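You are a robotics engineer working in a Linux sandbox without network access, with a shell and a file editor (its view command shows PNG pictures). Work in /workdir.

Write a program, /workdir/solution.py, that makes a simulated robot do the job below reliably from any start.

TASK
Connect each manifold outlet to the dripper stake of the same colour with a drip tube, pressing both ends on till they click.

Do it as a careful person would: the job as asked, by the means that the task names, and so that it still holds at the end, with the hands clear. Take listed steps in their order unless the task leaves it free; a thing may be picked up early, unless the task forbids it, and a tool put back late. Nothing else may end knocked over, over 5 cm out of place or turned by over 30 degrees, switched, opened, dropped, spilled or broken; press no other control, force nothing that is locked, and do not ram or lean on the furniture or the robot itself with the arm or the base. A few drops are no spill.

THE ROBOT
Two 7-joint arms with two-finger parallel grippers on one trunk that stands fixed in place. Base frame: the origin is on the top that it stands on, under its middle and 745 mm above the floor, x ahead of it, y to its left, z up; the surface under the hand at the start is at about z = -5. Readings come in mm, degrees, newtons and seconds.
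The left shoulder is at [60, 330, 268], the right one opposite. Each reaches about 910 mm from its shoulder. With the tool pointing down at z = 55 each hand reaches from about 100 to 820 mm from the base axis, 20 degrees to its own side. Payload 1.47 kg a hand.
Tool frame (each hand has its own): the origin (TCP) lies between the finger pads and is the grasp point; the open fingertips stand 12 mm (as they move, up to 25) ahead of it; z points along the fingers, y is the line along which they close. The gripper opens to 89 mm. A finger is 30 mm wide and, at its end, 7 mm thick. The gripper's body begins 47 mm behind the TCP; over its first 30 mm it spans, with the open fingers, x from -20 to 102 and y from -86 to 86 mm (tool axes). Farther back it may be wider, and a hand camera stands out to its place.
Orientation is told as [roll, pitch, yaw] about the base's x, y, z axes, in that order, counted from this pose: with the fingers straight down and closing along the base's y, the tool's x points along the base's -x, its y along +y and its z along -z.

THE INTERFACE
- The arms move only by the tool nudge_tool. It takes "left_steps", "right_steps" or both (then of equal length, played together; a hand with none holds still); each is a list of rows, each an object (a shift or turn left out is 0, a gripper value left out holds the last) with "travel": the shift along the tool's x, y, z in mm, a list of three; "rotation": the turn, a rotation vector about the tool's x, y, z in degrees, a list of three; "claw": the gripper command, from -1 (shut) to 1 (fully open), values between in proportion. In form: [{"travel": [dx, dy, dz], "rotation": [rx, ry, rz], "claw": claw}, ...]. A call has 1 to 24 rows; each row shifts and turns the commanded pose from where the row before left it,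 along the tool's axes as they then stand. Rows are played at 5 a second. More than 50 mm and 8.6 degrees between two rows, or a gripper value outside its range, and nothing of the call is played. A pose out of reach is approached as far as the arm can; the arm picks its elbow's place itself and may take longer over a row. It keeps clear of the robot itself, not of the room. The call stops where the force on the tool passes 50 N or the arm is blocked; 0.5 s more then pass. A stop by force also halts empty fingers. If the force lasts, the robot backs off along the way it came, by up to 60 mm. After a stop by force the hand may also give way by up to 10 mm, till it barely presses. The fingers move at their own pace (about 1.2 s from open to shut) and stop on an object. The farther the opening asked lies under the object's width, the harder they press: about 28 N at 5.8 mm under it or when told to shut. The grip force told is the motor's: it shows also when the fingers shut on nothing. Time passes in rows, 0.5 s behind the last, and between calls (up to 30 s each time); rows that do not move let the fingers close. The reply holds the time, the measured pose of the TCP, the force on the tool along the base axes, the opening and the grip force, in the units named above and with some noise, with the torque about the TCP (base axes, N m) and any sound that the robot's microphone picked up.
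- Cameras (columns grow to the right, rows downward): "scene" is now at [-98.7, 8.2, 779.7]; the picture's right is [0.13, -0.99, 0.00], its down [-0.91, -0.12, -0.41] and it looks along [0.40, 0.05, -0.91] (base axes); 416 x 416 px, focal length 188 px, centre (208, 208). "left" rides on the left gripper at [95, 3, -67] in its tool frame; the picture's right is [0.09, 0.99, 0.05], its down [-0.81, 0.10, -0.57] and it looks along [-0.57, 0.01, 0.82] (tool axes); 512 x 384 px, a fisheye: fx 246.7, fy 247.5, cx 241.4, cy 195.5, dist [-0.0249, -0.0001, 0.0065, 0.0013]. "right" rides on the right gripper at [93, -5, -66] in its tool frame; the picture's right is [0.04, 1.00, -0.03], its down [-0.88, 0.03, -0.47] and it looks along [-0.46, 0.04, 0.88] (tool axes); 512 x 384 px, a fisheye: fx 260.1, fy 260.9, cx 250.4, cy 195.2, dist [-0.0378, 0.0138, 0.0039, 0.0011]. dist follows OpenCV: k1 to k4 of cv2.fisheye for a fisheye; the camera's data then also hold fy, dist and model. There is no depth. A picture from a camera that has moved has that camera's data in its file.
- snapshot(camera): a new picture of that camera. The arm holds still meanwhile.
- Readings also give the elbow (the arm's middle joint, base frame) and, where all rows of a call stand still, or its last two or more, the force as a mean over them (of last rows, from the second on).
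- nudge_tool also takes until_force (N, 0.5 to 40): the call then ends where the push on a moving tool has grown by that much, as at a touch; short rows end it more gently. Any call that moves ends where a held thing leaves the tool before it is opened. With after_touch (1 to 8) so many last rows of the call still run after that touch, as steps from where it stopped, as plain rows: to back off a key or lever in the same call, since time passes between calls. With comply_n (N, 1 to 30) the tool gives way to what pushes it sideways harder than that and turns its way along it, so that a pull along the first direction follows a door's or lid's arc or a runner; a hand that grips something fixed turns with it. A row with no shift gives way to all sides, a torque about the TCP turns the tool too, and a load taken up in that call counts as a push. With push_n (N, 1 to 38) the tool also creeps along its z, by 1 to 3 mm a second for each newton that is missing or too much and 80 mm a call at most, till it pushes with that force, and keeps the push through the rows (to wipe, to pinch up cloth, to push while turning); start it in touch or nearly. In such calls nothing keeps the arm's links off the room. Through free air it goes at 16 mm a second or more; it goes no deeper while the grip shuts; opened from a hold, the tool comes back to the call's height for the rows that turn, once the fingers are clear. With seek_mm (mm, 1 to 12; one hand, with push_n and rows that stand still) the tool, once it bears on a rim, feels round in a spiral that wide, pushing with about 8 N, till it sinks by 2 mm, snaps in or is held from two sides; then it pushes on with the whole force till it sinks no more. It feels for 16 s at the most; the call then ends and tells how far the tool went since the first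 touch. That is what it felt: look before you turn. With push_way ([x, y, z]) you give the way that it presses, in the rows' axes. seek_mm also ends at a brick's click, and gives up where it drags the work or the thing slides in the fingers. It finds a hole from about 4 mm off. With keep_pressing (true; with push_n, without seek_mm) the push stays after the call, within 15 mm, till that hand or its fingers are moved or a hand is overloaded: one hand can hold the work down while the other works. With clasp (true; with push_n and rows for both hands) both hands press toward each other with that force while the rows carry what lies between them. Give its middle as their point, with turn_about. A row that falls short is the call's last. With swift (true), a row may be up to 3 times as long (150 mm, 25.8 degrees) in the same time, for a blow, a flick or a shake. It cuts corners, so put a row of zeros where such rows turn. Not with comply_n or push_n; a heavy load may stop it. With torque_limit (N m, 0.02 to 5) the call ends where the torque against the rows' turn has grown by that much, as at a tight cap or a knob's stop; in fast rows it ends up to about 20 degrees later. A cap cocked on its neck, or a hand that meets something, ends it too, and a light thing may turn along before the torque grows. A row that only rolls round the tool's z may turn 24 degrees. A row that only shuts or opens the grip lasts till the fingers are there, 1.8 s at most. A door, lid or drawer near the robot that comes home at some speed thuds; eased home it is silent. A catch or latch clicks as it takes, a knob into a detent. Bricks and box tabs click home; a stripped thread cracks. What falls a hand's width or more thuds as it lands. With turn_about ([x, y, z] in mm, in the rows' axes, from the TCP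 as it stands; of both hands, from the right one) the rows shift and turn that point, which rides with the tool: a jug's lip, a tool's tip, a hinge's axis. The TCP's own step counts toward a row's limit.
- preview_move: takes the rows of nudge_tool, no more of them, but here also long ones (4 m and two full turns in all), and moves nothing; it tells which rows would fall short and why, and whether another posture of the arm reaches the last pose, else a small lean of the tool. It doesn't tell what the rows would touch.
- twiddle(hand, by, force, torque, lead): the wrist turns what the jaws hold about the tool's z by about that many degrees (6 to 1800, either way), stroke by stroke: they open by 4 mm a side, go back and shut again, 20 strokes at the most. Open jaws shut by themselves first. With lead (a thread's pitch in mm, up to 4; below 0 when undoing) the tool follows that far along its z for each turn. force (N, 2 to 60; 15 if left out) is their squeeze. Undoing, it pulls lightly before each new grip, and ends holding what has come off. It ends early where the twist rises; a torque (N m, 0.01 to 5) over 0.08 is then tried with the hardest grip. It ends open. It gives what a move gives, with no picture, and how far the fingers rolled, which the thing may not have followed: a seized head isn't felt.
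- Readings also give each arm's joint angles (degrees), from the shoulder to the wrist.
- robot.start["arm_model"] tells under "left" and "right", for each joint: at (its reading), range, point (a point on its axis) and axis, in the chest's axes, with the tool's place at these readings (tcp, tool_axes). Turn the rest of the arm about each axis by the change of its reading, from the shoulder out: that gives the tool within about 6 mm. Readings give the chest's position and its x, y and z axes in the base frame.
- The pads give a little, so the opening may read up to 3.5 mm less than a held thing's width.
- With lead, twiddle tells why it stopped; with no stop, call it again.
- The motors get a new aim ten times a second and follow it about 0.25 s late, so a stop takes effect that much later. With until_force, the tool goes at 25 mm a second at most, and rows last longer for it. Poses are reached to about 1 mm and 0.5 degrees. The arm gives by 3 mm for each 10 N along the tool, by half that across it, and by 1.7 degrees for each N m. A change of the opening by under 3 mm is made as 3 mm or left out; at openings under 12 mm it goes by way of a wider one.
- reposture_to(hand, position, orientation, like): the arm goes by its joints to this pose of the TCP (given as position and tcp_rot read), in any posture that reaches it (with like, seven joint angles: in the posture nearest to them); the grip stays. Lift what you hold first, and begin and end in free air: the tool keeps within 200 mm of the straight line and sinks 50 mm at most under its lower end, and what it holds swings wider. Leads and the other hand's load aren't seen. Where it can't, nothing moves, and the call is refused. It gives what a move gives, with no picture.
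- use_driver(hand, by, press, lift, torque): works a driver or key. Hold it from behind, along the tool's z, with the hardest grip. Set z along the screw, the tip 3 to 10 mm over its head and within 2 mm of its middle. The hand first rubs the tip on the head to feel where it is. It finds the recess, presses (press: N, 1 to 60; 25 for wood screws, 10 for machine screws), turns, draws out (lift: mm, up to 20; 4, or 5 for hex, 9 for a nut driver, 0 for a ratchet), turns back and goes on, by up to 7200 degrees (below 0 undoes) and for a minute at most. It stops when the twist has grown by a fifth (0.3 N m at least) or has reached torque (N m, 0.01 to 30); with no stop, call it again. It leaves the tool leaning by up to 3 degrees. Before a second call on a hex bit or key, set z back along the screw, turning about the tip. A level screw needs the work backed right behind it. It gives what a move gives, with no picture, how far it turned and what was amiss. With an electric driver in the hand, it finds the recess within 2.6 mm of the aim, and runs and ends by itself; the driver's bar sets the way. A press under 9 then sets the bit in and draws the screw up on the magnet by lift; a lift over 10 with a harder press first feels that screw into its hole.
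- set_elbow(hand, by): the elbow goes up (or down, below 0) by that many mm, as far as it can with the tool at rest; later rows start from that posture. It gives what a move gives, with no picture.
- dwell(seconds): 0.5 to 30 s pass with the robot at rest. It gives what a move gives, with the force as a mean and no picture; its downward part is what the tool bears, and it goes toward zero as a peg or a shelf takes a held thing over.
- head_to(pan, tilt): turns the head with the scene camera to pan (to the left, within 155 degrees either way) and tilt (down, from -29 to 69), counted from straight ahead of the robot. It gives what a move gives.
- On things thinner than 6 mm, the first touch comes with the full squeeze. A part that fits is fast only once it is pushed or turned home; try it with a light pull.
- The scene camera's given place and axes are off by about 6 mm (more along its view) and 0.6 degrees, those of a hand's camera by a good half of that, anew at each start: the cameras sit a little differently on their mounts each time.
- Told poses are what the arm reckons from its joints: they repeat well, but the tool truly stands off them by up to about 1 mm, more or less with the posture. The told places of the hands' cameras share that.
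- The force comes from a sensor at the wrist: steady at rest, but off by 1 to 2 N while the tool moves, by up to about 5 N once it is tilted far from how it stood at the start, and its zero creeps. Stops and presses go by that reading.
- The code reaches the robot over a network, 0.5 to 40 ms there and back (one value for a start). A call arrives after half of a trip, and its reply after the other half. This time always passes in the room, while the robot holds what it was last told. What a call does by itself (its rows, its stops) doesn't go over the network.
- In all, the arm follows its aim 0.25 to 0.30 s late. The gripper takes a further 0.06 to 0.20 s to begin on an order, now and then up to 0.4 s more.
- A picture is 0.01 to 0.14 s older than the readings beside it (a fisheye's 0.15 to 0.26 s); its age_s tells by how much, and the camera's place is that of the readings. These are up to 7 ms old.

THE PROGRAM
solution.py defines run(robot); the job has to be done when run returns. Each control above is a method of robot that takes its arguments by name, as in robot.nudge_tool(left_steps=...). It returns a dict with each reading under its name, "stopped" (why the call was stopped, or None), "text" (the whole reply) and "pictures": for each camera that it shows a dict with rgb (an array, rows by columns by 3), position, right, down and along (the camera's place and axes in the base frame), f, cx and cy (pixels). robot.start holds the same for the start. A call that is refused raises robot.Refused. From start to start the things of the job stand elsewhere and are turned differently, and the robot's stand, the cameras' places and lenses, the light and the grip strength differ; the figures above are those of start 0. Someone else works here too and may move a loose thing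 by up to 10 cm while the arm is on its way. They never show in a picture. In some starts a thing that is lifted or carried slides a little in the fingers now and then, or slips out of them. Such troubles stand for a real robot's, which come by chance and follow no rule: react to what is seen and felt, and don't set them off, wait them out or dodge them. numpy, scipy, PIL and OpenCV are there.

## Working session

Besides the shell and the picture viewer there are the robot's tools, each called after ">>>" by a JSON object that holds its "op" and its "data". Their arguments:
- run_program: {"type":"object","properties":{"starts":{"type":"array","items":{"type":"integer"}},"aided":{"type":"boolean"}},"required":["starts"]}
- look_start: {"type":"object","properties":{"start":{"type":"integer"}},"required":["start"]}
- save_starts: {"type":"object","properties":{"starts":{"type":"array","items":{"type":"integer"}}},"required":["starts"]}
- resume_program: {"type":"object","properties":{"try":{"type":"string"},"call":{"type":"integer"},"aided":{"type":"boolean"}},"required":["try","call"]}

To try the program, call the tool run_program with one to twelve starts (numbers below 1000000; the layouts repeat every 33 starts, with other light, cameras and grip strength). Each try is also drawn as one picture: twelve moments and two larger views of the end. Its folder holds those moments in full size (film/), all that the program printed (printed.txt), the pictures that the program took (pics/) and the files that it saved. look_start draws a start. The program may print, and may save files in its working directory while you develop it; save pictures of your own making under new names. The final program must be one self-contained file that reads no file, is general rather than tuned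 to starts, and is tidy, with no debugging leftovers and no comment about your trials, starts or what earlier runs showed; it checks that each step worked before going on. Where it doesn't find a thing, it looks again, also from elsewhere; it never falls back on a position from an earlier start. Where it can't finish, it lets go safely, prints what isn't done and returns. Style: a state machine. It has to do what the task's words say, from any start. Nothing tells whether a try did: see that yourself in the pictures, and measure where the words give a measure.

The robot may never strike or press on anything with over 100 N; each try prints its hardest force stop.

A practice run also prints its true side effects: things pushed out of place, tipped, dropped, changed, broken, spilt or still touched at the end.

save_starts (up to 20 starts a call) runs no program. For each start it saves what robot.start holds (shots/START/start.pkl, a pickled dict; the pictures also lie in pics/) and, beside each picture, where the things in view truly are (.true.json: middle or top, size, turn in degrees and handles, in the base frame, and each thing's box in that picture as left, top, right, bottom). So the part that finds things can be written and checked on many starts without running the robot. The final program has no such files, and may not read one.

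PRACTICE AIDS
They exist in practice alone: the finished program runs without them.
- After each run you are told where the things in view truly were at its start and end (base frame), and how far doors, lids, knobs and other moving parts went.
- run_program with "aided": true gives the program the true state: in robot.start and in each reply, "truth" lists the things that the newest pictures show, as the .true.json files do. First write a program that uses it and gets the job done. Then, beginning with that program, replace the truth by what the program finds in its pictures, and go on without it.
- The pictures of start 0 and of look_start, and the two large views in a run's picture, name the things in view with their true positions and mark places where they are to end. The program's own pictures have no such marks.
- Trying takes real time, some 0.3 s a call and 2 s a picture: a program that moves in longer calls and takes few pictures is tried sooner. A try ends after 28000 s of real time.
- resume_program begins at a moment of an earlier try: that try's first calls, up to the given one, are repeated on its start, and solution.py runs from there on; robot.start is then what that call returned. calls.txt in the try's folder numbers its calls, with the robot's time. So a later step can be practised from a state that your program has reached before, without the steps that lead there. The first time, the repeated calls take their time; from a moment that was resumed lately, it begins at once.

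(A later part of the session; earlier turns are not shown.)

```bash
cd /workdir && cat src/f_job.py
```

```text
# ---------------------------------------------------------------- the state machine

SETBACKS_PER_TUBE = 14


class Job:
    """Each state is a method that does one step, checks it and returns the next state."""

    def __init__(self, robot):
        self.arms = Arms(robot)
        self.bench = None
        self.partners = None        # for each stake, its outlet
        self.queues = None          # by the hand that serves the stake: the pairs still to be joined
        self.stake_hand = None
        self.stake = None
        self.ends = None            # the pair being joined, as an End for each hand
        self.joined = []
        self.pick = None
        self.tried = []             # picks made since the last tube was fitted
        self.hanging = None         # where the tube's free connector is expected
        self.grips = {}             # by hand: the held connector in the tool's frame
        self.mountable = set()      # hands whose grip is fit for mounting
        self.snapped = set()        # hands whose end of the tube is on its port
        self.tare = {}
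        self.setbacks = 0

    def run(self):
        state = self.survey
        while state:
            note(self, state.__name__)
            try:
                state = state()
            except (Trouble, self.arms.robot.Refused) as trouble:
                print(f"{state.__name__}: {trouble}")
                self.setbacks += 1
                if state == self.give_up:
                    state = self.finish
                else:
                    state = self.recover if self.setbacks <= SETBACKS_PER_TUBE else self.give_up

    # ---- places

    def park_pose(self, hand):
        side = SIDE[hand]
        y = side * max(side * self.bench.origin[1] + 350.0, 150.0)
        return tool_pose([390.0, y, self.bench.z + CLEAR_HEIGHT], 0.0, -10.0)

    def raised(self, pose, height=CLEAR_HEIGHT):
        return pose._replace(p=at_height(pose.p, max(pose.p[2], self.bench.z + height)))

    def park(self, *hands):
        arms = self.arms
        arms.move_together({hand: [self.raised(arms.pose(hand), 300.0)] for hand in hands}, must_arrive=False)
        for hand in sorted(hands, key=lambda hand: arms.pose(hand).p[0]):
            now = arms.pose(hand)
            if now.p[2] < self.bench.z + 270.0:
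                arms.move(hand, self.raised(tool_pose(now.p + [50.0, 0.0, 0.0], now.yaw), 300.0), must_arrive=False)
            if not arms.reposture(hand, self.park_pose(hand)):
                print('reposture refused', hand)
                arms.move(hand, self.park_pose(hand), must_arrive=False)
                arms.reposture(hand, self.park_pose(hand))

    def withdraw(self, *hands):
        """The hands let go of what they hold, back out from under the tubes and park."""
        arms, paths = self.arms, {}
        arms.play({hand: [{"claw": claw(np.clip(arms.opening(hand), 32.0, 89.0))}] for hand in hands})
        for hand in hands:
            self.forget_grip(hand)
            ways = ([backed_off(arms.pose(hand), by)] for by in (160.0, 120.0, 80.0))
            paths[hand] = next((way for way in ways if arms.reaches({hand: way})), [backed_off(arms.pose(hand), 50.0)])
        arms.move_together(paths, step=20.0, must_arrive=False)
        self.park(*hands)

    def forget_grip(self, hand):
        self.grips.pop(hand, None)
        self.mountable.discard(hand)

    def handover(self, holder, grip, ends, stake_hand):
        """How a hand holds out a tube: its pose, where the free end hangs, and the yaw to take that."""
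        bench, taker, mountable = self.bench, OTHER[holder], grip is MOUNT_GRIP
        side = SIDE[stake_hand if mountable else taker]         # of the hand that leans sideways
        u = -side * 60.0 - bench.point(0.0, HANDOVER_V, 0.0)[1]
        place = bench.point(side * np.clip(side * u, -200.0, 80.0), HANDOVER_V, 0.0)
        if mountable and holder == stake_hand:
            way = ROLL[0] * bench.v - ROLL[1] * UP
            pose = tool_pose(place + ROLL[2] * bench.v + ROLL[3] * UP, ends[holder].taking_yaw, LEAN, way, grip.centre)
            return Handover(pose, place + 200.0 * UP, ends[taker].taking_yaw)
        if mountable:
            yaw = mouth_yaw = ends[holder].taking_yaw
        else:
            mouth_yaw = bench.yaw + (SIDE[holder] * 90.0 if holder == stake_hand else 180.0)
            yaw = wound(holder, place, mouth_yaw + (0.0 if grip.mouth[0] > 0 else 180.0))
        lean = 0.0 if grip.mouth[2] > 0 else np.degrees(np.arctan(-grip.mouth[2] / grip.mouth[0]))
        depth = 205.0 - 80.0 * max(grip.mouth[2], 0.0)
        pose = tool_pose(place + 75.0 * toward(mouth_yaw) + (130.0 + depth) * UP, yaw, lean, point=grip.centre)
        return Handover(pose, place + 130.0 * UP, bench.yaw + SIDE[taker] * 90.0)

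    def mounting_paths(self, poses, ends):
        """For both hands, the way from these poses to just over their ports."""
        goals = {hand: mount_pose(ends[hand], MOUNT_GRIP, BARB + 10.0) for hand in HANDS}
        span = np.mean([poses[hand].p - goals[hand].p for hand in HANDS], axis=0)
        paths = {}
        for hand, goal in goals.items():
            above = self.raised(goal, 265.0)
            apart = tool_pose(at_height(goal.p + span, above.p[2]), ends[hand].taking_yaw, LEAN)
            paths[hand] = [apart, above, shifted(goal, 25.0 * UP), goal]
        return paths

    def mouth_height(self, hand):
        grip = self.grips[hand]
        return in_base(self.arms.pose(hand), grip.centre + BODY_HALF * grip.mouth)[2] - self.ends[hand].top[2]

    # ---- states: getting to know the bench

    def survey(self):
        arms = self.arms
        for hand in sorted(HANDS, key=lambda hand: -abs(arms.pose(hand).p[1])):
            arms.reposture(hand, tool_pose([340.0, 260.0 * SIDE[hand], 330.0], 0.0))
        for x, y in product((300.0, 400.0), (150.0, 330.0)):
            place = np.array([x, y, 330.0]) + 12.0 * (self.setbacks % 4)
            arms.move_together({hand: [tool_pose(place * [1, SIDE[hand], 1], 0.0)] for hand in HANDS}, opening=89.0)
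            for hand in HANDS:
                tops = find_ports(arms.look(hand))
                if tops is not None:
                    self.bench = Bench(tops)
                    return self.measure_ports
        raise Trouble("the outlets and stakes are not to be seen")

    def measure_ports(self):
        arms, views, colours = self.arms, {}, {}
        self.park(*HANDS)
        for hand in HANDS:
            side = SIDE[hand]
            elsewhere = 25.0 * min(self.setbacks, 1) * toward(130.0 * self.setbacks)
            arms.move(hand, tool_pose(self.bench.point(0.0, -20.0, 290.0) + elsewhere, self.bench.yaw))
            views[hand] = [arms.look(hand)]
            tops = find_ports(views[hand][0])
            if tops is None:
                raise Trouble("the outlets and stakes are not where they seemed")
            bench = self.bench = Bench(tops)
            colours[hand] = [collar_colour(views[hand][0], top) for top in tops]
            for u, v, height, yaw, lean in ((110, -60, 200, 75, 35), (0, 0, 215, 0, 30),
                                            (10, -60, 180, -90, -30), (0, -100, 200, -160, 30)):
                pose = tool_pose(bench.point(side * u, v, height) + elsewhere, bench.yaw + side * yaw, lean)
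                if arms.reaches({hand: [pose]}):
                    arms.move(hand, pose, must_arrive=False)
                    views[hand].append(arms.look(hand))
            self.park(hand)
        tops, scatter = adjust_ports(views, tops, colours)
        self.partners, mismatch = pair_by_colour(colours)
        print('ports', [len(v) for v in views.values()], round(scatter, 2), round(mismatch, 3), self.partners, self.bench.origin)
        if scatter > 0.8 or mismatch > 0.12:
            for mounting in arms.mounting.values():
                mounting[:] = 0.0
            raise Trouble("the collars do not fit the pictures")
        self.bench = Bench(tops)
        return self.plan_order

    def stances(self, stake, stake_hand):
        """Ways for both hands to stand at a pair of ports, leaning apart, as (cost, ends)."""
        bench, side, outlet_hand = self.bench, SIDE[stake_hand], OTHER[stake_hand]
        options = [(cost + extra, {outlet_hand: end, stake_hand: End(bench.stakes[stake], bench.yaw + side * yaw,
                                                                     bench.yaw + side * 90.0)})
                   for cost, end in outlet_stances(bench, outlet_hand, bench.outlets[self.partners[stake]])
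                   for extra, yaw in ((0.0, 108.0), (40.0, 102.0))]
        return sorted(options, key=lambda option: option[0])

    def best_stance(self, stake, stake_hand):
        """The first stance that the parked hands reach by way of a handover."""
        for cost, ends in self.stances(stake, stake_hand):
            pose, hanging, yaw = self.handover(stake_hand, MOUNT_GRIP, ends, stake_hand)
            poses = {stake_hand: pose, OTHER[stake_hand]: tool_pose(hanging, yaw, LEAN)}
            paths = {hand: [tool_pose(self.waiting_place(hanging, poses[hand].yaw), poses[hand].yaw), poses[hand],
                            *path[:2], shifted(path[-1], -30.0 * UP), backed_off(path[-1], 40.0)]
                     for hand, path in self.mounting_paths(poses, ends).items()}
            if self.arms.reaches(paths):
                return Pair(stake, ends, cost)
        return Pair(stake, self.stances(stake, stake_hand)[0][1], 1000.0)

    def waiting_place(self, hanging, yaw):
        return at_height(hanging + 190.0 * toward(yaw), self.bench.z + CLEAR_HEIGHT)

    def plan_order(self):
        """Each hand serves a run of stakes from the middle outward, so that it leans over bare ones."""
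        pairs = {key: self.best_stance(*key) for key in product(range(PAIRS), HANDS)}
        print([[round(e.yaw - self.bench.yaw) for e in v.ends.values()] + [round(v.cost)] for k, v in pairs.items()])
        plans = [{"left": [pairs[stake, "left"] for stake in reversed(range(split))],
                  "right": [pairs[stake, "right"] for stake in range(split, PAIRS)]} for split in range(PAIRS + 1)]
        self.queues = min(plans, key=lambda plan: sum(pair.cost for queue in plan.values() for pair in queue))
        return self.find_tube

    # ---- states: fetching a tube

    def find_tube(self):
        arms, bench = self.arms, self.bench
        if not any(self.queues.values()):
            return self.finish
        outlooks = np.array([(0, 0, 0), (-110, -40, 0), (170, -150, 0), (-40, 130, 0), (-60, -190, 20)])
        for outlook in np.roll(outlooks, -(len(self.tried) // 2), axis=0):
            connectors = []
            for hand in HANDS:
                pose = shifted(self.park_pose(hand), outlook * [1, SIDE[hand], 1])
                if outlook.any() and arms.reaches({hand: [pose]}):
                    arms.move(hand, pose)
                view = arms.look(hand)
                connectors += [new for new in lying_connectors(view, bench, view.p, 440.0)
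                               if all(norm(new.centre - known.centre) > 14.0 for known in connectors)]
            if outlook.any():
                self.park(*HANDS)
            picks = possible_picks(bench, connectors, self.tried)
            print('seen', len(connectors), 'picks', len(picks))
            for pick in picks[:40]:
                pose = pick_pose(bench, pick.connector, pick.yaw, pick.lean)
                if arms.reaches({pick.hand: [self.raised(pose, 220.0), pose]}):
                    self.pick = pick
                    self.tried.append(pick)
                    return self.grasp
        raise Trouble("no loose tube is to be had")

    def grasp(self):
        arms, bench, pick = self.arms, self.bench, self.pick
        hand = pick.hand
        pose = pick_pose(bench, pick.connector, pick.yaw, pick.lean)
        arms.move(hand, self.raised(pose, 220.0), shifted(pose, 90.0 * UP), opening=pick.opening + 8.0)
        seen = [connector for connector in lying_connectors(arms.look(hand), bench, pose.p, 80.0)
                if norm(connector.centre - pick.connector.centre) < 14.0
                and angle_between(connector.mouth, pick.connector.mouth) < 30.0]
        if not seen:
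            raise Trouble("the connector is not where it was seen")
        connector = min(seen, key=lambda connector: norm(connector.centre - pick.connector.centre))
        yaw = pick.yaw + wrap(heading(connector.mouth) - heading(pick.connector.mouth))
        pose = pick_pose(bench, connector, yaw, pick.lean)
        print('pick', hand, connector.centre, round(yaw), pick[3:5], round(pick.merit), check(self, connector))
        arms.move(hand, shifted(pose, 70.0 * UP), shifted(pose, 22.0 * UP), step=25.0, opening=pick.opening)
        arms.touch_down(hand, 28.0)
        touched = arms.pose(hand)
        if touched.p[2] > pose.p[2] + 10.0:
            raise Trouble("the fingers met something above the bench")
        arms.move(hand, shifted(touched, 2.5 * UP))
        arms.set_jaws(hand, 0.0)
        print('  touch', round(touched.p[2] - pose.p[2], 1), 'opening', arms.opening(hand))
        if not arms.holds(hand):
            raise Trouble("the jaws missed the connector")
        now = arms.pose(hand)
        self.grips = {hand: Connector((connector.centre - now.p) @ now.R, connector.mouth @ now.R)}
        self.stake_hand = OTHER[hand] if self.queues[OTHER[hand]] else hand
        self.stake, self.ends, _ = self.queues[self.stake_hand][0]
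        return self.carry

    def carry(self):
        """Takes the tube round the planter and holds it so that the far connector hangs free."""
        arms, bench = self.arms, self.bench
        (hand, grip), = self.grips.items()
        now = arms.pose(hand)
        u, v, _ = bench.local(now.p)
        goal = self.handover(hand, grip, self.ends, self.stake_hand).pose
        lane = np.sign(u) * 290.0
        corners = [(lane, min(v, 60.0)), (lane, 170.0)] if v < 150.0 else []
        path = [shifted(now, 60.0 * UP), self.raised(now, 200.0)]
        for share, corner in zip((0.4, 0.8), corners):
            place = bench.point(*corner, CLEAR_HEIGHT + 20.0)
            path.append(between(now, goal, share)._replace(p=np.maximum(place, [280.0, -np.inf, -np.inf])))
        arms.move(hand, *path, goal, step=35.0)
        self.check_grips()
        return self.take

    def check_grips(self):
        for hand in self.grips:
            if not self.arms.holds(hand):
                raise Trouble(f"the {hand} hand has lost its connector")

    # ---- states: changing hands

    def take(self):
        """The free hand finds the hanging connector and grips it for mounting."""
        arms, bench = self.arms, self.bench
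        (holder, grip), = self.grips.items()
        hand, views = OTHER[holder], []
        _, self.hanging, yaw = self.handover(holder, grip, self.ends, self.stake_hand)
        pose = tool_pose(self.hanging + 85.0 * toward(yaw) + 120.0 * UP, yaw, LEAN)
        for aside in (-60.0, 60.0):
            arms.move(hand, backed_off(pose, 0.0, aside), opening=89.0)
            views.append(arms.look(hand))
        connector = hanging_connector(views, self.hanging)
        print('hang', bench.local(connector.centre) - bench.local(self.hanging), 100 * bench.axes @ connector.mouth, round(connector.score, 2), check(self, connector))
        if connector.score < 0.08:
            raise Trouble("the hanging connector is not to be seen")
        pose = tool_pose(connector.centre, yaw, LEAN, connector.mouth, MOUNT_GRIP.centre)
        arms.move(hand, backed_off(pose, 110.0), backed_off(pose, 40.0), step=25.0, opening=64.0)
        connector = fit_connector(views + [arms.look(hand)], connector, 2.0)
        print('    refit', round(connector.score, 2), check(self, connector))
        if connector.score < 0.05:
            raise Trouble("the hanging connector is not where it was seen")
        arms.move_exactly(hand, tool_pose(connector.centre, yaw, LEAN, connector.mouth, MOUNT_GRIP.centre))
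        arms.set_jaws(hand, 0.0)
        arms.look(hand)
        self.grips[hand] = MOUNT_GRIP
        self.mountable.add(hand)
        print('     held', arms.opening(hand), check_grip(self, hand))
        self.check_grips()
        return self.bring if holder in self.mountable else self.let_hang

    def let_hang(self):
        """The hand with the unfit grip lets go, and the other holds that end out to it."""
        arms = self.arms
        holder, = self.mountable
        hand = OTHER[holder]
        pose, hanging, yaw = self.handover(holder, MOUNT_GRIP, self.ends, self.stake_hand)
        waiting = tool_pose(self.waiting_place(hanging, yaw), yaw)
        if hand in self.grips:
            away = unit(at_height(arms.pose(holder).p - arms.pose(hand).p, 0.0))
            arms.move(holder, self.raised(shifted(arms.pose(holder), 40.0 * away), 220.0), must_arrive=False)
            arms.set_jaws(hand, 60.0)
            self.forget_grip(hand)
            arms.move(hand, shifted(backed_off(arms.pose(hand), 25.0), -70.0 * away), must_arrive=False)
        arms.move(hand, waiting)
        arms.move(holder, pose, step=30.0)
        self.check_grips()
        return self.take

    # ---- states: mounting

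    def bring(self):
        arms = self.arms
        poses = {hand: arms.pose(hand) for hand in HANDS}
        for _, ends in self.stances(self.stake, self.stake_hand):
            paths = self.mounting_paths(poses, ends)
            same_winding = all(abs(ends[hand].yaw - self.ends[hand].yaw) < 150.0 for hand in HANDS)
            if same_winding and arms.reaches({hand: path + [shifted(path[-1], -30.0 * UP)] for hand, path in paths.items()}):
                self.ends = ends
                break
        paths = self.mounting_paths(poses, self.ends)
        arms.move_together({hand: path[:-1] for hand, path in paths.items()}, step=30.0)
        arms.move_together({hand: path[-1:] for hand, path in paths.items()}, step=10.0)
        for hand in HANDS:
            arms.look(hand)
            print('over', hand, round(self.ends[hand].yaw - self.bench.yaw), check_grip(self, hand))
        self.tare = {hand: arms.load(hand) for hand in HANDS}
        self.check_grips()
        return self.seat

    def seat(self):
        arms = self.arms
        for hand in sorted(self.grips.keys() - self.snapped):
            above = mount_pose(self.ends[hand], self.grips[hand], BARB + 6.0)
            for back, aside in ((-0.7, 0.0), (-4.0, 0.0), (2.5, 0.0), (-1.0, 3.0), (-1.0, -3.0)):
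                start = shifted(above, back * toward(above.yaw) + aside * above.R[:, 1])
                arms.move_exactly(hand, start)
                arms.touch_down(hand, BARB + 6.0)
                h0, t0 = self.mouth_height(hand), arms.readings['time']
                if h0 > BARB - 4.5:
                    arms.play({hand: [{}, {}]}, push_n=10.0, seek_mm=3.0, push_way=(-UP @ start.R).tolist())
                self.check_grips()
                now = arms.pose(hand)
                print('seat', hand, round(h0, 1), round(self.mouth_height(hand), 1), np.array([toward(now.yaw), now.R[:, 1]]) @ (now.p - above.p), round(arms.readings['time'] - t0), arms.readings.get('heard') or '')
                if self.mouth_height(hand) < BARB - 3.0 and norm((now.p - start.p)[:2]) < 5.5:
                    break
                arms.move(hand, now._replace(p=at_height(now.p, above.p[2])), step=4.0)
            else:
                self.mountable.discard(hand)
                raise Trouble("the connector did not find its barb")
        return self.press

    def push(self, hand, newtons, steps):
        """Brings the push on a connector to that force; a sound or a loose connector ends it early."""
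        arms, start, sounds = self.arms, self.mouth_height(hand), sum(self.arms.sounds.values())
        for _ in range(steps):
            force = arms.push(hand, newtons, self.tare[hand], self.ends[hand].top + 8.0 * UP)
            self.trace.append(f'{force[2]:.0f}/{self.mouth_height(hand):.1f}/{angle_between(arms.pose(hand).R[:, 2], -UP) - LEAN:.0f}')
            settled = newtons < 0.0 and norm(force - newtons * UP) < 2.0
            if settled or sum(arms.sounds.values()) > sounds or self.mouth_height(hand) > start + 3.0:
                break

    def press(self):
        """Presses each connector till it clicks, then tries it with a light pull."""
        sounds = self.arms.sounds
        for hand in sorted(self.grips.keys() - self.snapped):
            self.trace = []
            sounds["snap"] = sounds["click"] = 0
            for newtons, steps in ((37.0, 10), (5.0, 5), (38.0, 9), (5.0, 5), (42.0, 9)):
                self.push(hand, newtons, steps)
                if sounds["snap"] or sounds["click"]:
                    home = self.mouth_height(hand)
                    self.trace.append('snap')
                    self.push(hand, -3.0, 7)
                    if self.mouth_height(hand) < home + 2.5:
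                        self.snapped.add(hand)
                    break
            print('press', hand, ' '.join(self.trace))
            if hand not in self.snapped:
                self.mountable.discard(hand)
                raise Trouble("the connector did not snap on")
        return self.release

    def release(self):
        self.joined.append(self.stake)
        self.queues[self.stake_hand].pop(0)
        self.snapped, self.tried, self.setbacks = set(), [], 0
        self.grips, self.mountable = {}, set()
        self.withdraw(*HANDS)
        return self.find_tube

    # ---- states: after a setback

    def recover(self):
        """Clears the empty hands away and goes on from what the others still hold."""
        arms = self.arms
        if self.queues is None:
            return self.survey
        arms.rest(1.0)
        empty = [hand for hand in HANDS if hand not in self.grips or not arms.holds(hand)]
        if empty:
            self.withdraw(*empty)
        if self.snapped:
            return self.seat if self.mountable - self.snapped else self.pull_off
        if not self.grips:
            return self.find_tube
        return self.take_back if self.mountable or len(self.grips) == 2 else self.carry

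    def pull_off(self):
        """Takes the one fitted end off again, so that the other can be gripped anew."""
        arms = self.arms
        hand, = self.snapped
        if hand not in self.grips:
            pose = mount_pose(self.ends[hand], MOUNT_GRIP, 0.0)
            arms.move(hand, self.raised(backed_off(pose, 50.0)), backed_off(pose, 50.0), step=30.0, opening=32.0)
            arms.move_exactly(hand, pose)
            arms.set_jaws(hand, 0.0)
            self.grips[hand] = MOUNT_GRIP
            self.mountable.add(hand)
        self.trace = []
        for pull in range(6, 44, 4):
            self.push(hand, -pull, 2)
            self.check_grips()
            if self.mouth_height(hand) > 5.0:
                print('pull', self.trace, arms.sounds)
                self.snapped.clear()
                return self.take_back
        raise Trouble("the connector does not come off")

    def take_back(self):
        """Lifts the tube clear and takes it back to where the hands can change their grips."""
        arms, bench = self.arms, self.bench
        poses = {hand: self.raised(arms.pose(hand), 300.0) for hand in self.grips}
        way = at_height(self.handover(self.stake_hand, MOUNT_GRIP, self.ends, self.stake_hand).hanging - np.mean([pose.p for pose in poses.values()], axis=0), 0.0)
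        arms.move_together({hand: [pose, shifted(pose, way)] for hand, pose in poses.items()}, step=25.0)
        self.check_grips()
        return self.bring if len(self.mountable) == 2 else self.let_hang

    def give_up(self):
        """Lays a held tube on the bare bench."""
        arms = self.arms
        if self.grips and not self.snapped:
            self.take_back()
            arms.move_together({hand: [arms.pose(hand)._replace(p=at_height(arms.pose(hand).p, self.bench.z + 70.0))]
                                for hand in self.grips}, step=20.0)
        if self.bench:
            self.withdraw(*HANDS)
        return self.finish

    def finish(self):
        for hand in list(self.grips):
            self.arms.set_jaws(hand, 40.0)
        for stake in sorted(set(range(PAIRS)) - set(self.joined)):
            print(f"Not done: stake {stake + 1} from the left is not connected to its outlet.")
        if len(self.joined) == PAIRS:
            print("Each outlet is connected to its stake.")


def run(robot):
    Job(robot).run()
```

```bash
cd /workdir && cat dev.py && cat e10.py && cat off.py && cat tail.py && cat show.py && cat ed.py && ls runs | tail -12
```

```text
# ---- development wrapper: records every call
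import pickle as _pickle, time as _time
np.set_printoptions(precision=1, suppress=True, linewidth=200)
class _Recorder:
    def __init__(s, robot):
        s._r = robot; s.start = robot.start; s.Refused = robot.Refused; s.log = []; s.note = ''; s.truth = None
    def __getattr__(s, name):
        f = getattr(s._r, name)
        def call(**k):
            r = f(**k)
            if name == 'snapshot': s.truth = r.get('truth')
            q = dict(r)
            if q.get('pictures'):
                q['pictures'] = {c: dict(p, rgb=cv2.imencode('.png', np.asarray(p['rgb'], np.uint8))[1]) for c, p in q['pictures'].items()} if name == 'snapshot' else None
            s.log.append((name, k, q, s.note)); return r
        return call
def note(job, name):
    job.arms.robot.note = dict(state=name, tops=job.bench and np.vstack([job.bench.outlets, job.bench.stakes]), mounting={h: m.copy() for h, m in job.arms.mounting.items()},
                               hanging=getattr(job, 'hanging', None), grips={h: tuple(g) for h, g in job.grips.items()}, ends=job.ends and {h: tuple(e) for h, e in job.ends.items()})
def _nearest(job, p):
    T = [t for t in job.arms.robot.truth or [] if t['name'] == 'tube connector']
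    return min(T, key=lambda t: norm(np.array(t['centre']) - p)) if T else None
def check(job, c):
    t = _nearest(job, c.centre)
    return t and f"err{c.centre - 4 * c.mouth - t['centre']} dtilt {angle_between(c.mouth, -UP) - t.get('tilt', 0):.0f}"
def check_grip(job, hand):
    pose = job.arms.pose(hand); g = job.grips[hand]; c = in_base(pose, g.centre); m = pose.R @ g.mouth; t = _nearest(job, c)
    if not t: return ''
    d = (np.array(t['centre']) + 4 * m - c) @ pose.R
    return f"n,y,m{np.array([d @ np.cross([0, 1, 0], g.mouth), d[1], d @ g.mouth])} tilt {angle_between(m, -UP):.0f}/{t.get('tilt', 0)}"
_run = run
_print = print
_REC = []
def print(*a):
    s = ' '.join(map(str, a)); n = len(_REC[0].log) if _REC else 0
    open('trace.txt', 'a').write(f'{n} {s}\n')
    if s.split(' ')[0].endswith(':') or s.startswith(('Not done', 'Each', 'reposture', '#')): _print(n, s[:130])
def run(robot):
    rec = _Recorder(robot); t = _time.time(); _REC.append(rec)
    try: _run(rec)
    finally:
        _pickle.dump((robot.start, rec.log), open('log.pkl', 'wb')); _print('calls', len(rec.log), 'real', round(_time.time() - t), 'cpu', round(_time.process_time()))

import re
def _bench(x, y, yaw, z=-5.0):
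    o = np.array([x, y, z]); U, Vv = toward(yaw + 90.0), toward(yaw)
    return Bench(np.array([o + u * U - 117 * Vv + 56 * UP for u in np.linspace(98, -98, 5)] + [o + u * U + 97 * UP for u in np.linspace(148, -148, 5)]))
def _why(t):
    if 'every row' in t: return 'ok'
    return ','.join(h[0] + r + w.replace('the arm would meet the ', '').replace('the arm is ', '')[:9] for h, r, w in re.findall(r'(left|right) hand would fall short: [^(]*\(row (\d+): ([^;]*);', t)) + ('+' if 'another posture' in t else '')
def _report(job, holder, tag):
    arms = job.arms; c = in_base(arms.pose(holder), job.grips[holder].centre); T = arms.robot.snapshot(camera='scene')['truth'] + arms.robot.snapshot(camera=OTHER[holder])['truth']
    seen = []
    for t in T:
        d = np.array(t['centre']) - c
        if 'tube' in t['name'] and t['centre'][2] > 40 and 12 < norm(d) < 300 and all(norm(d - s) > 4 for s in seen):
            seen.append(d)
            print('#', tag, (job.bench.axes @ d).round(), t.get('tilt') if 'corners' not in t else ((np.array(t['corners']) - c) @ job.bench.axes.T).round().astype(int).tolist())
def run(robot):
    job = Job(robot); arms = job.arms; job.partners = [2, 0, 1, 4, 3]
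    C = np.array([t['centre'] for t in robot.start['truth'] if t['name'] == 'tube connector'])
    has = lambda p: norm(C[:, :2] - p).min() < 3
    def go(state, until):
        while state.__name__ != until:
            note(job, state.__name__); state = state()
        return state
    def fetch(p, hand):
        global possible_picks
        old = possible_picks
        possible_picks = lambda b, c, t: [k for k in old(b, c, t) if norm(k.connector.centre[:2] - p) < 16 and k.hand == hand]
        go(job.survey, 'take')
    note(job, 'x')
    if has([229, 55]) or has([444, -30]):      # mount reachability
        for x, y, yaw in ((333, -257, -1), (300, -260, 10), (300, -200, -10), (400, -260, -12), (342, -159, -6), (310, -150, 12), (332, -94, -2), (299, 26, -8), (400, 0, 12), (348, 98, -8), (310, 160, 10), (390, 160, -12)):
            job.bench = _bench(x, y, yaw); job.park(*HANDS); out = []
            for stake, S in product(range(5), HANDS):
                n = len(robot.log); pair = job.best_stance(stake, S)
                out.append(f'{stake}{S[0]}' + (f'{pair.ends[OTHER[S]].yaw - yaw:+.0f}/{pair.cost:.0f}' if pair.cost < 999 else '--') + f'({len(robot.log) - n})')
                if pair.cost > 999: print('why', x, y, stake, S, [(round(e[OTHER[S]].yaw - yaw), _why(l[2]['text'])) for (c, e), l in zip(job.stances(stake, S), robot.log[n:]) if abs(e[S].yaw - yaw) > 105])
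            print('map', x, y, yaw, *out)
    elif has([571, 100]) or has([540, 125]):   # crossed ends
        fetch([571, 100], 'left'); _report(job, 'left', 'held'); P = arms.pose('left')
        arms.play({'left': [{'travel': [0, 40, 0]}, {'travel': [0, -80, 0]}, {'travel': [0, 80, 0]}, {'travel': [0, -80, 0]}, {'travel': [0, 40, 0]}]}, swift=True); arms.rest(1.0); _report(job, 'left', 'shake')
        Q = shifted(P, [-90, 60, 0]); arms.move('left', Q)
        m = P.R @ job.grips['left'].mouth
        for tag, axis in (('tail down 30', 30 * np.cross(m, UP)), ('tail down 60', 60 * np.cross(m, UP)), ('roll+', 60 * m), ('roll-', -60 * m)):
            arms.move('left', Q._replace(R=turn(axis) @ Q.R), must_arrive=False); arms.rest(0.5); arms.move('left', Q, must_arrive=False); arms.rest(0.5); _report(job, 'left', tag)
    else:
        two = has([182, 285]) or has([286, 280])
        if two:
            job.bench = _bench(301, 32, -8, -8); job.park(*HANDS)
            for p, h in (((150, 373, 0), 195), ((182, 285, 0), 237)):
                for flip in (0, 180):
                    out = []
                    for lean in (-55, -45, -32, -18, 0, 18, 32, 45, 55):
                        c = Connector(np.array(p) + 4 * toward(h), toward(h)); pose = pick_pose(job.bench, c, h + flip, lean)
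                        pose = pose._replace(yaw=wound('left', in_base(pose, -250 * UP), h + flip))
                        arms.reaches({'left': [job.raised(pose, 220.0), pose]}); out.append(f'{lean}:{_why(arms.why)}/{job.bench.clearance(in_base(pose, gripper_points(30))).min():.0f}')
                    print('near', p, flip, *out)
        fetch([313, -264] if two else [160, -122], 'right'); _report(job, 'right', 'first'); job.take(); job.let_hang()
        pose, hanging, yaw = job.handover('left', MOUNT_GRIP, job.ends, job.stake_hand); print('# S is', job.stake_hand)
        arms.move('right', tool_pose(hanging + 110 * toward(yaw) + 120 * UP, yaw, LEAN), must_arrive=False)
        for phi in (35, 50, 65, 80):
            ROLL[:2] = np.sin(np.radians(phi)), np.cos(np.radians(phi)); goal = job.handover('left', MOUNT_GRIP, job.ends, job.stake_hand).pose
            arms.move('left', goal, must_arrive=False); arms.rest(1.0); _report(job, 'left', f'roll {phi} {arms.is_at("left", goal)}')
        ROLL[:2] = 0.87, 0.5; job.let_hang(); job.take()
        job.mountable.discard('left'); job.let_hang(); arms.rest(1.0); _report(job, 'right', 'O holds'); job.take(); job.bring(); job.seat()
        job.snapped.add('right'); job.press(); job.snapped.discard('right'); job.pull_off(); go(job.take_back, 'find_tube')
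import pickle,glob,sys,json
for f in sorted(glob.glob('/workdir/src/*.py')): exec(compile(open(f).read(),f,'exec'))
from mont import mont
np.set_printoptions(precision=1,suppress=True,linewidth=220)
class Fake:
    def __init__(s,st): s.start=st
def load(run,start=None):
    d=glob.glob(f'/workdir/runs/{int(run):03d}_'+('*' if start is None else f'start{start}'))[0]
    st,log=pickle.load(open(d+'/log.pkl','rb')); A=Arms(Fake(st)); V=[]
    for i,(n,k,r,note) in enumerate(log):
        if 'left_position' in r: A.readings=r
        if n=='snapshot' and k['camera']!='scene':
            h=k['camera']; pic=r['pictures'][h]
            if pic['rgb'].ndim<3: pic=dict(pic,rgb=cv2.imdecode(pic['rgb'],1))
            if note: A.mounting[h][:]=note['mounting'][h]
            v=View(pic,A.mounting[h],A.pose(h),A.opening(h)); v.hand=h; v.truth=r.get('truth'); v.call=i; v.note=note; v.readings=A.readings; V.append(v)
    A.dir=d; A.log=log
    return A,V
def bgr(v): return np.ascontiguousarray(v.rgb[...,::-1]).astype(np.uint8)
def crop(v,c,half=40,txt=None):
    p=v.project(c.centre).round().astype(int); k=160/(2*half)*1.5
    im=cv2.copyMakeBorder(bgr(v),100,100,100,100,0)[p[1]+100-half:p[1]+100+half,p[0]+100-half:p[0]+100+half]
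    im=cv2.resize(im,None,fx=k,fy=k,interpolation=cv2.INTER_CUBIC)
    for q in cylinder_outline(v,c.centre,c.mouth,BODY_RADIUS,BODY_HALF).pixels:
        cv2.circle(im,tuple(np.round((q-p+half+.5)*k-.5).astype(int)),1,(0,0,255),-1)
    if txt: cv2.putText(im,txt,(2,12),0,0.42,(0,255,255),1)
    return im
def tnear(v,p):
    T=[t for t in v.truth or [] if t['name']=='tube connector']
    return min(T,key=lambda t:norm(np.array(t['centre'])-p)) if T else None
def groups(V,state):
    G=[];last=None
    for v in V:
        if v.note['state']==state:
            if v.note is not last: G.append([])
            G[-1].append(v)
        last=v.note
    return G
exec(open('/workdir/off.py').read())
import re
A,V=load(sys.argv[1],sys.argv[2] if sys.argv[2]!='-' else None)
for spec in sys.argv[3:]:
  a,_,b=spec.partition(':'); a=int(a); b=int(b or a)
  for i,(n,k,r,note) in list(enumerate(A.log))[a-1:b]:
    if n in('dwell','snapshot'): continue
    s=f"{i+1} {note['state']} "+(n[:7]+' ' if n!='nudge_tool' else '')+' '.join(f'{a[0]}{len(b)}' if 'steps' in a else f'{a}={b}' for a,b in k.items() if not isinstance(b,list) or 'steps' in a)
    if 'left_position' in r:
        A.readings=r
        for h in HANDS:
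            if h+'_steps' in k or k.get('hand')==h: s+=f" |{A.pose(h).p.round().astype(int)} y{A.pose(h).yaw:.0f} J{np.array(r[h+'_joint angles']).round().astype(int)} o{A.opening(h):.0f}"+(f' F{A.load(h)[0].round()}' if norm(A.load(h)[0])>2 else '')
        s+=' '+' '.join(f'{a}: {b}' for a,b in r.items() if b and not a.startswith(('left_','right_','left joints','right joints','stopped in','chest','head p','time','text','pictures','truth')))[:230]
    elif n=='preview_move': s+=' '+r['text'][:260]
    print(re.sub(' +',' ',s).replace('[ ','['))
# show.py run start cols scale call call ... : the pictures taken at (or just before) these calls
exec(open('/workdir/off.py').read())
A,V=load(sys.argv[1],sys.argv[2]); cols=int(sys.argv[3]); k=float(sys.argv[4]); ims=[]
for c in map(int,sys.argv[5:]):
    v=[v for v in V if v.call<c][-1]; im=cv2.resize(bgr(v),None,fx=k,fy=k,interpolation=cv2.INTER_AREA)
    cv2.putText(im,f'{v.call+1} {v.hand} {v.note["state"]}',(3,14),0,0.5,(0,255,255),1); ims.append(im)
while len(ims)%cols: ims.append(ims[0]*0)
cv2.imwrite('/workdir/v/a.png',np.vstack([np.hstack(ims[i:i+cols]) for i in range(0,len(ims),cols)]))
def sub(p,a,b,count=1):
    p='/workdir/'+p; s=open(p).read(); assert a in s,(p,a); open(p,'w').write(s.replace(a,b,count))
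def span(p,a,b,new):
    p='/workdir/'+p; s=open(p).read(); i=s.index(a); j=s.index(b,i) if b else len(s); open(p,'w').write(s[:i]+new+s[j:])
GEO,VIS,CON,ARM,GRP,JOB=('src/'+n+'.py' for n in 'a_geometry b_vision c_connectors d_arms e_grips f_job'.split())
021_start0
022_start0
023_start0
023_start10
023_start13
023_start2
023_start3
023_start5
024_start0
024_start10
024_start2
024_start5
```

View /workdir/start0/pics/000_scene.png

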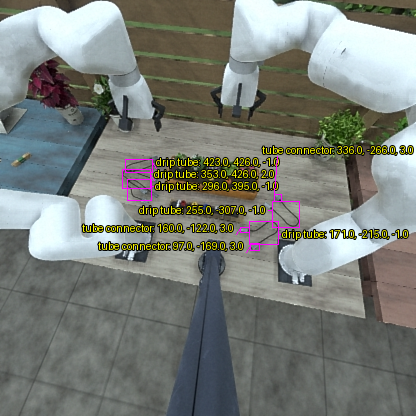

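```bash
cd /workdir && ls runs/023_start3 runs/023_start3/film && cat runs/023_start3/trace.txt | cut -c1-170
```

```text
runs/023_start3:
calls.txt
film
film.png
log.pkl
pics
printed.txt
solution.py
trace.txt

runs/023_start3/film:
00_0s.png
01_38s.png
02_65s.png
03_101s.png
04_127s.png
05_187s.png
06_240s.png
07_337s.png
08_424s.png
09_582s.png
10_685s.png
11_798s.png
50 ports [5, 5] 0.33 0.027 [2 0 1 4 3] [333.9 -85.2  -8. ]
75 [[108, 170], [108, 190], [108, 170], [108, 190], [108, 190], [108, 170], [108, 170], None, [108, 170], [108, 190]]
79 seen 10 picks 222
83 pick right [ 350.1 -365.1    4.2] -98 (0.0, 38.0) 51 err[0.5 1.9 0.2] dtilt 0
87   touch 1.9 opening 16.3
95 hang [27.7 14.9  3.4] [ 25.3 -22.9 -94. ] 0.61 err[0.5 1.  0.3] dtilt -0
98     refit 0.52 err[0.4 1.3 0. ] dtilt -0
102      held 16.0 n,y,m[-1.3 -0.5 -0.6] tilt 20/20
111 hang [ 1.2 -3.6 12.6] [ -2.6   9.7 -99.5] 0.71 err[-1.2 -0.3  0.6] dtilt 2
114     refit 0.64 err[-0.4 -0.4 -0.3] dtilt 2
120      held 0.0 n,y,m[-32.1  -4.1   5. ] tilt 6/11
120 take: the right hand has lost its connector
125 recover: stopped (left hand): the held thing left the tool; the commanded pose is now the measured one
135 seen 6 picks 132
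139 pick right [ 325.4 -363.4    4.2] -57 (0.0, 38.0) 51 err[-2.4  2.3 -2.8] dtilt -19
143   touch 1.9 opening 16.0
151 hang [ 54.4  23.1 -32.2] [ 52.3  14.  -84.1] 0.48 err[0.2 1.4 0.2] dtilt 1
154     refit 0.47 err[0.3 1.4 0.2] dtilt 1
158      held 16.0 n,y,m[-1.4 -0.3 -0.8] tilt 33/32
167 hang [43.7  3.6  2.3] [ -9.2  34.8 -93.3] 0.65 err[-1.4 -0.8  1. ] dtilt 1
170     refit 0.44 err[-0.2 -0.6 -0.7] dtilt 1
175      held 16.3 n,y,m[-0.3  0.5 -0.4] tilt 21/20
182 over left 108 n,y,m[ 0.8 -0.8 -0.5] tilt 0/1
184 over right 170 n,y,m[-0.5  0.4 -0.4] tilt 0/1
187 seat left 9.0 5.4 [0.1 0.9] 10 
192 seat right 10.7 5.5 [ 2.2 -0.5] 9 
204 press left True 4/5.5 8/5.4 13/5.5 16/5.0 20/4.6 24/4.1 22/0.1 10/0.1 4/-0.2 3/-0.2 -2/-0.2 -4/-0.2
214 press right True 11/5.5 19/4.8 14/1.2 -10/1.3 4/1.3 -7/1.4 1/1.3 -8/1.3 -1/1.3 -4/1.3
217 release: the left hand fell short of [ 317. -124.  294.]
227 seen 5 picks 108
231 pick left [357.9 181.6   4.2] 89 (0.0, 38.0) 50 err[ 1.  -1.4  0.2] dtilt 0
235   touch 2.0 opening 16.3
242 hang [-44.    2.3   0. ] [-14.7 -33.1 -93.2] 0.39 err[ 0.3 -0.7  0.8] dtilt -1
245     refit 0.38 err[ 0.4 -0.6  0.8] dtilt -0
249      held 16.3 n,y,m[-0.4  0.1  0.4] tilt 22/23
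258 hang [14.3  0.9  4.6] [ -3.1  29.2 -95.6] 0.6 err[-0.4  1.6  1.5] dtilt 0
261     refit 0.43 err[0.1 0.9 0.9] dtilt -3
266      held 16.0 n,y,m[ 0.5 -0.1  0.6] tilt 14/17
273 over left -190 n,y,m[1.2 0.  0.7] tilt 0/3
275 over right -108 n,y,m[-0.5 -0.5 -0.7] tilt 0/1
278 seat left 10.3 6.4 [ 0.3 -1. ] 17 
281 seat right 9.9 5.7 [0.7 0.4] 8 
293 press left True 7/6.4 12/6.4 18/6.3 23/5.9 28/5.4 23/1.7 4/1.4 3/1.4 0/1.4 -3/1.4 -3/1.4 -4/1.4
302 press right True 9/5.7 16/5.6 21/4.6 16/1.1 -5/0.6 5/0.7 -3/0.7 -2/0.9 -4/0.9
311 seen 2 picks 60
315 pick left [282.2 175.8   4.2] 103 (0.0, 38.0) 46 err[ 0.2 -2.3  0.2] dtilt 0
319   touch 2.2 opening 16.3
328 hang [ 4.3 47.8  0.3] [  7.5  13.7 -98.8] 0.73 err[ 3.1 -0.9 -0.7] dtilt -0
331     refit 0.74 err[ 2.8 -0.4 -0.1] dtilt -2
335      held 16.0 n,y,m[ 2.8  0.3 -0.3] tilt 7/9
344 hang [-11.3 -20.1  52.9] [-35.1   6.  -93.5] 0.45 err[0.2 0.8 0.7] dtilt -0
347     refit 0.38 err[-0.4  0.8  1.2] dtilt 2
353      held 16.3 n,y,m[-0.7  0.1  1.6] tilt 23/21
359 over left 108 n,y,m[-0.6 -0.2  1. ] tilt 0/2
361 over right 190 n,y,m[ 1.9  0.2 -0.9] tilt 0/2
366 seat left 10.8 6.7 [ 1.  -1.2] 10 
371 seat right 8.1 4.8 [-1.   0.5] 6 
381 press left True 5/6.7 9/6.7 15/6.7 18/6.3 23/5.4 19/1.6 9/1.5 3/1.4 -1/1.4 -2/1.4
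388 press right True 11/4.8 16/4.0 14/1.6 19/-0.3 -2/-0.3 -4/-0.3 -4/-0.3
397 seen 1 picks 32
401 pick right [ 229.  -402.3    4.2] -100 (18.0, 38.0) 47 err[0.3 3.8 0.2] dtilt 0
405   touch 1.7 opening 16.3
413 hang [-43.2  -0.5   3.5] [-13.4 -33.5 -93.2] 0.27 err[0.8 1.3 1.3] dtilt -1
416     refit 0.26 err[0.6 0.8 0.9] dtilt -0
421      held 16.3 n,y,m[-1.  -0.3  1.5] tilt 21/21
431 hang [ 5.8  4.5 16. ] [  0.5  34.5 -93.9] 0.58 err[-1.  -0.   0.8] dtilt -1
434     refit 0.44 err[ 0.3 -0.1 -0.2] dtilt -3
438      held 16.0 n,y,m[-0.2  0.2 -0.6] tilt 18/21
445 over left 102 n,y,m[-0.7  0.1  0.6] tilt 0/2
447 over right 170 n,y,m[-0.3 -0.2 -0.2] tilt 0/2
450 seat left 10.3 5.8 [0.5 2. ] 17 
455 seat right 12.2 6.2 [ 2.4 -0.2] 7 
466 press left True 5/5.9 12/5.8 15/5.8 21/5.4 24/5.0 22/1.1 8/1.0 2/0.9 -1/1.0 -2/1.0 -4/1.0
475 press right True 9/6.3 15/5.8 22/4.8 29/4.2 25/0.5 -6/0.5 0/0.5 -3/0.5 -4/0.5
484 seen 0 picks 0
495 seen 1 picks 0
506 seen 0 picks 0
517 seen 1 picks 24
521 pick left [137.2 107.5   4.2] 61 (0.0, 38.0) 46 err[-0.8 -1.1  0.2] dtilt 0
525   touch 2.0 opening 16.3
534 hang [ 4.4 45.2 -0.3] [ 51.4  17.8 -83.9] 0.41 err[-1.8 -0.4  1.1] dtilt 1
537     refit 0.32 err[-0.1 -0.2  0.5] dtilt 1
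541      held 16.0 n,y,m[-0.4  0.1 -0.1] tilt 33/33
550 hang [-4.2 -8.9 -4.4] [-39.7   1.6 -91.8] 0.34 err[-0.1  1.7  1.3] dtilt 0
553     refit 0.33 err[-0.1  1.2  0.9] dtilt -0
557      held 16.0 n,y,m[-0.9 -0.4  1.1] tilt 23/23
563 over left 108 n,y,m[-0.8 -0.7  0.9] tilt 0/0
565 over right 170 n,y,m[-0.8  0.5  0.3] tilt 0/2
570 seat left 9.6 -0.5 [2.  0.1] 6 snap
575 seat right 11.5 6.3 [-0.  -0.5] 8 
593 press left False 9/-0.5 20/-0.5 26/-0.5 31/-0.5 36/-0.6 36/-0.7 39/-0.8 36/-0.9 34/-0.9 39/-1.0 34/-1.0 39/-1.1 35/-1.1 39/-1.2 1/-1.1 -1/-1.0 -3/-1.0 -4/-0.9
604 press right True 11/6.4 20/6.0 25/5.5 21/1.4 -7/1.5 -1/1.5 -2/1.6 -4/1.5 0/1.6 -5/1.6 -4/1.6
609 Each outlet is connected to its stake.
```

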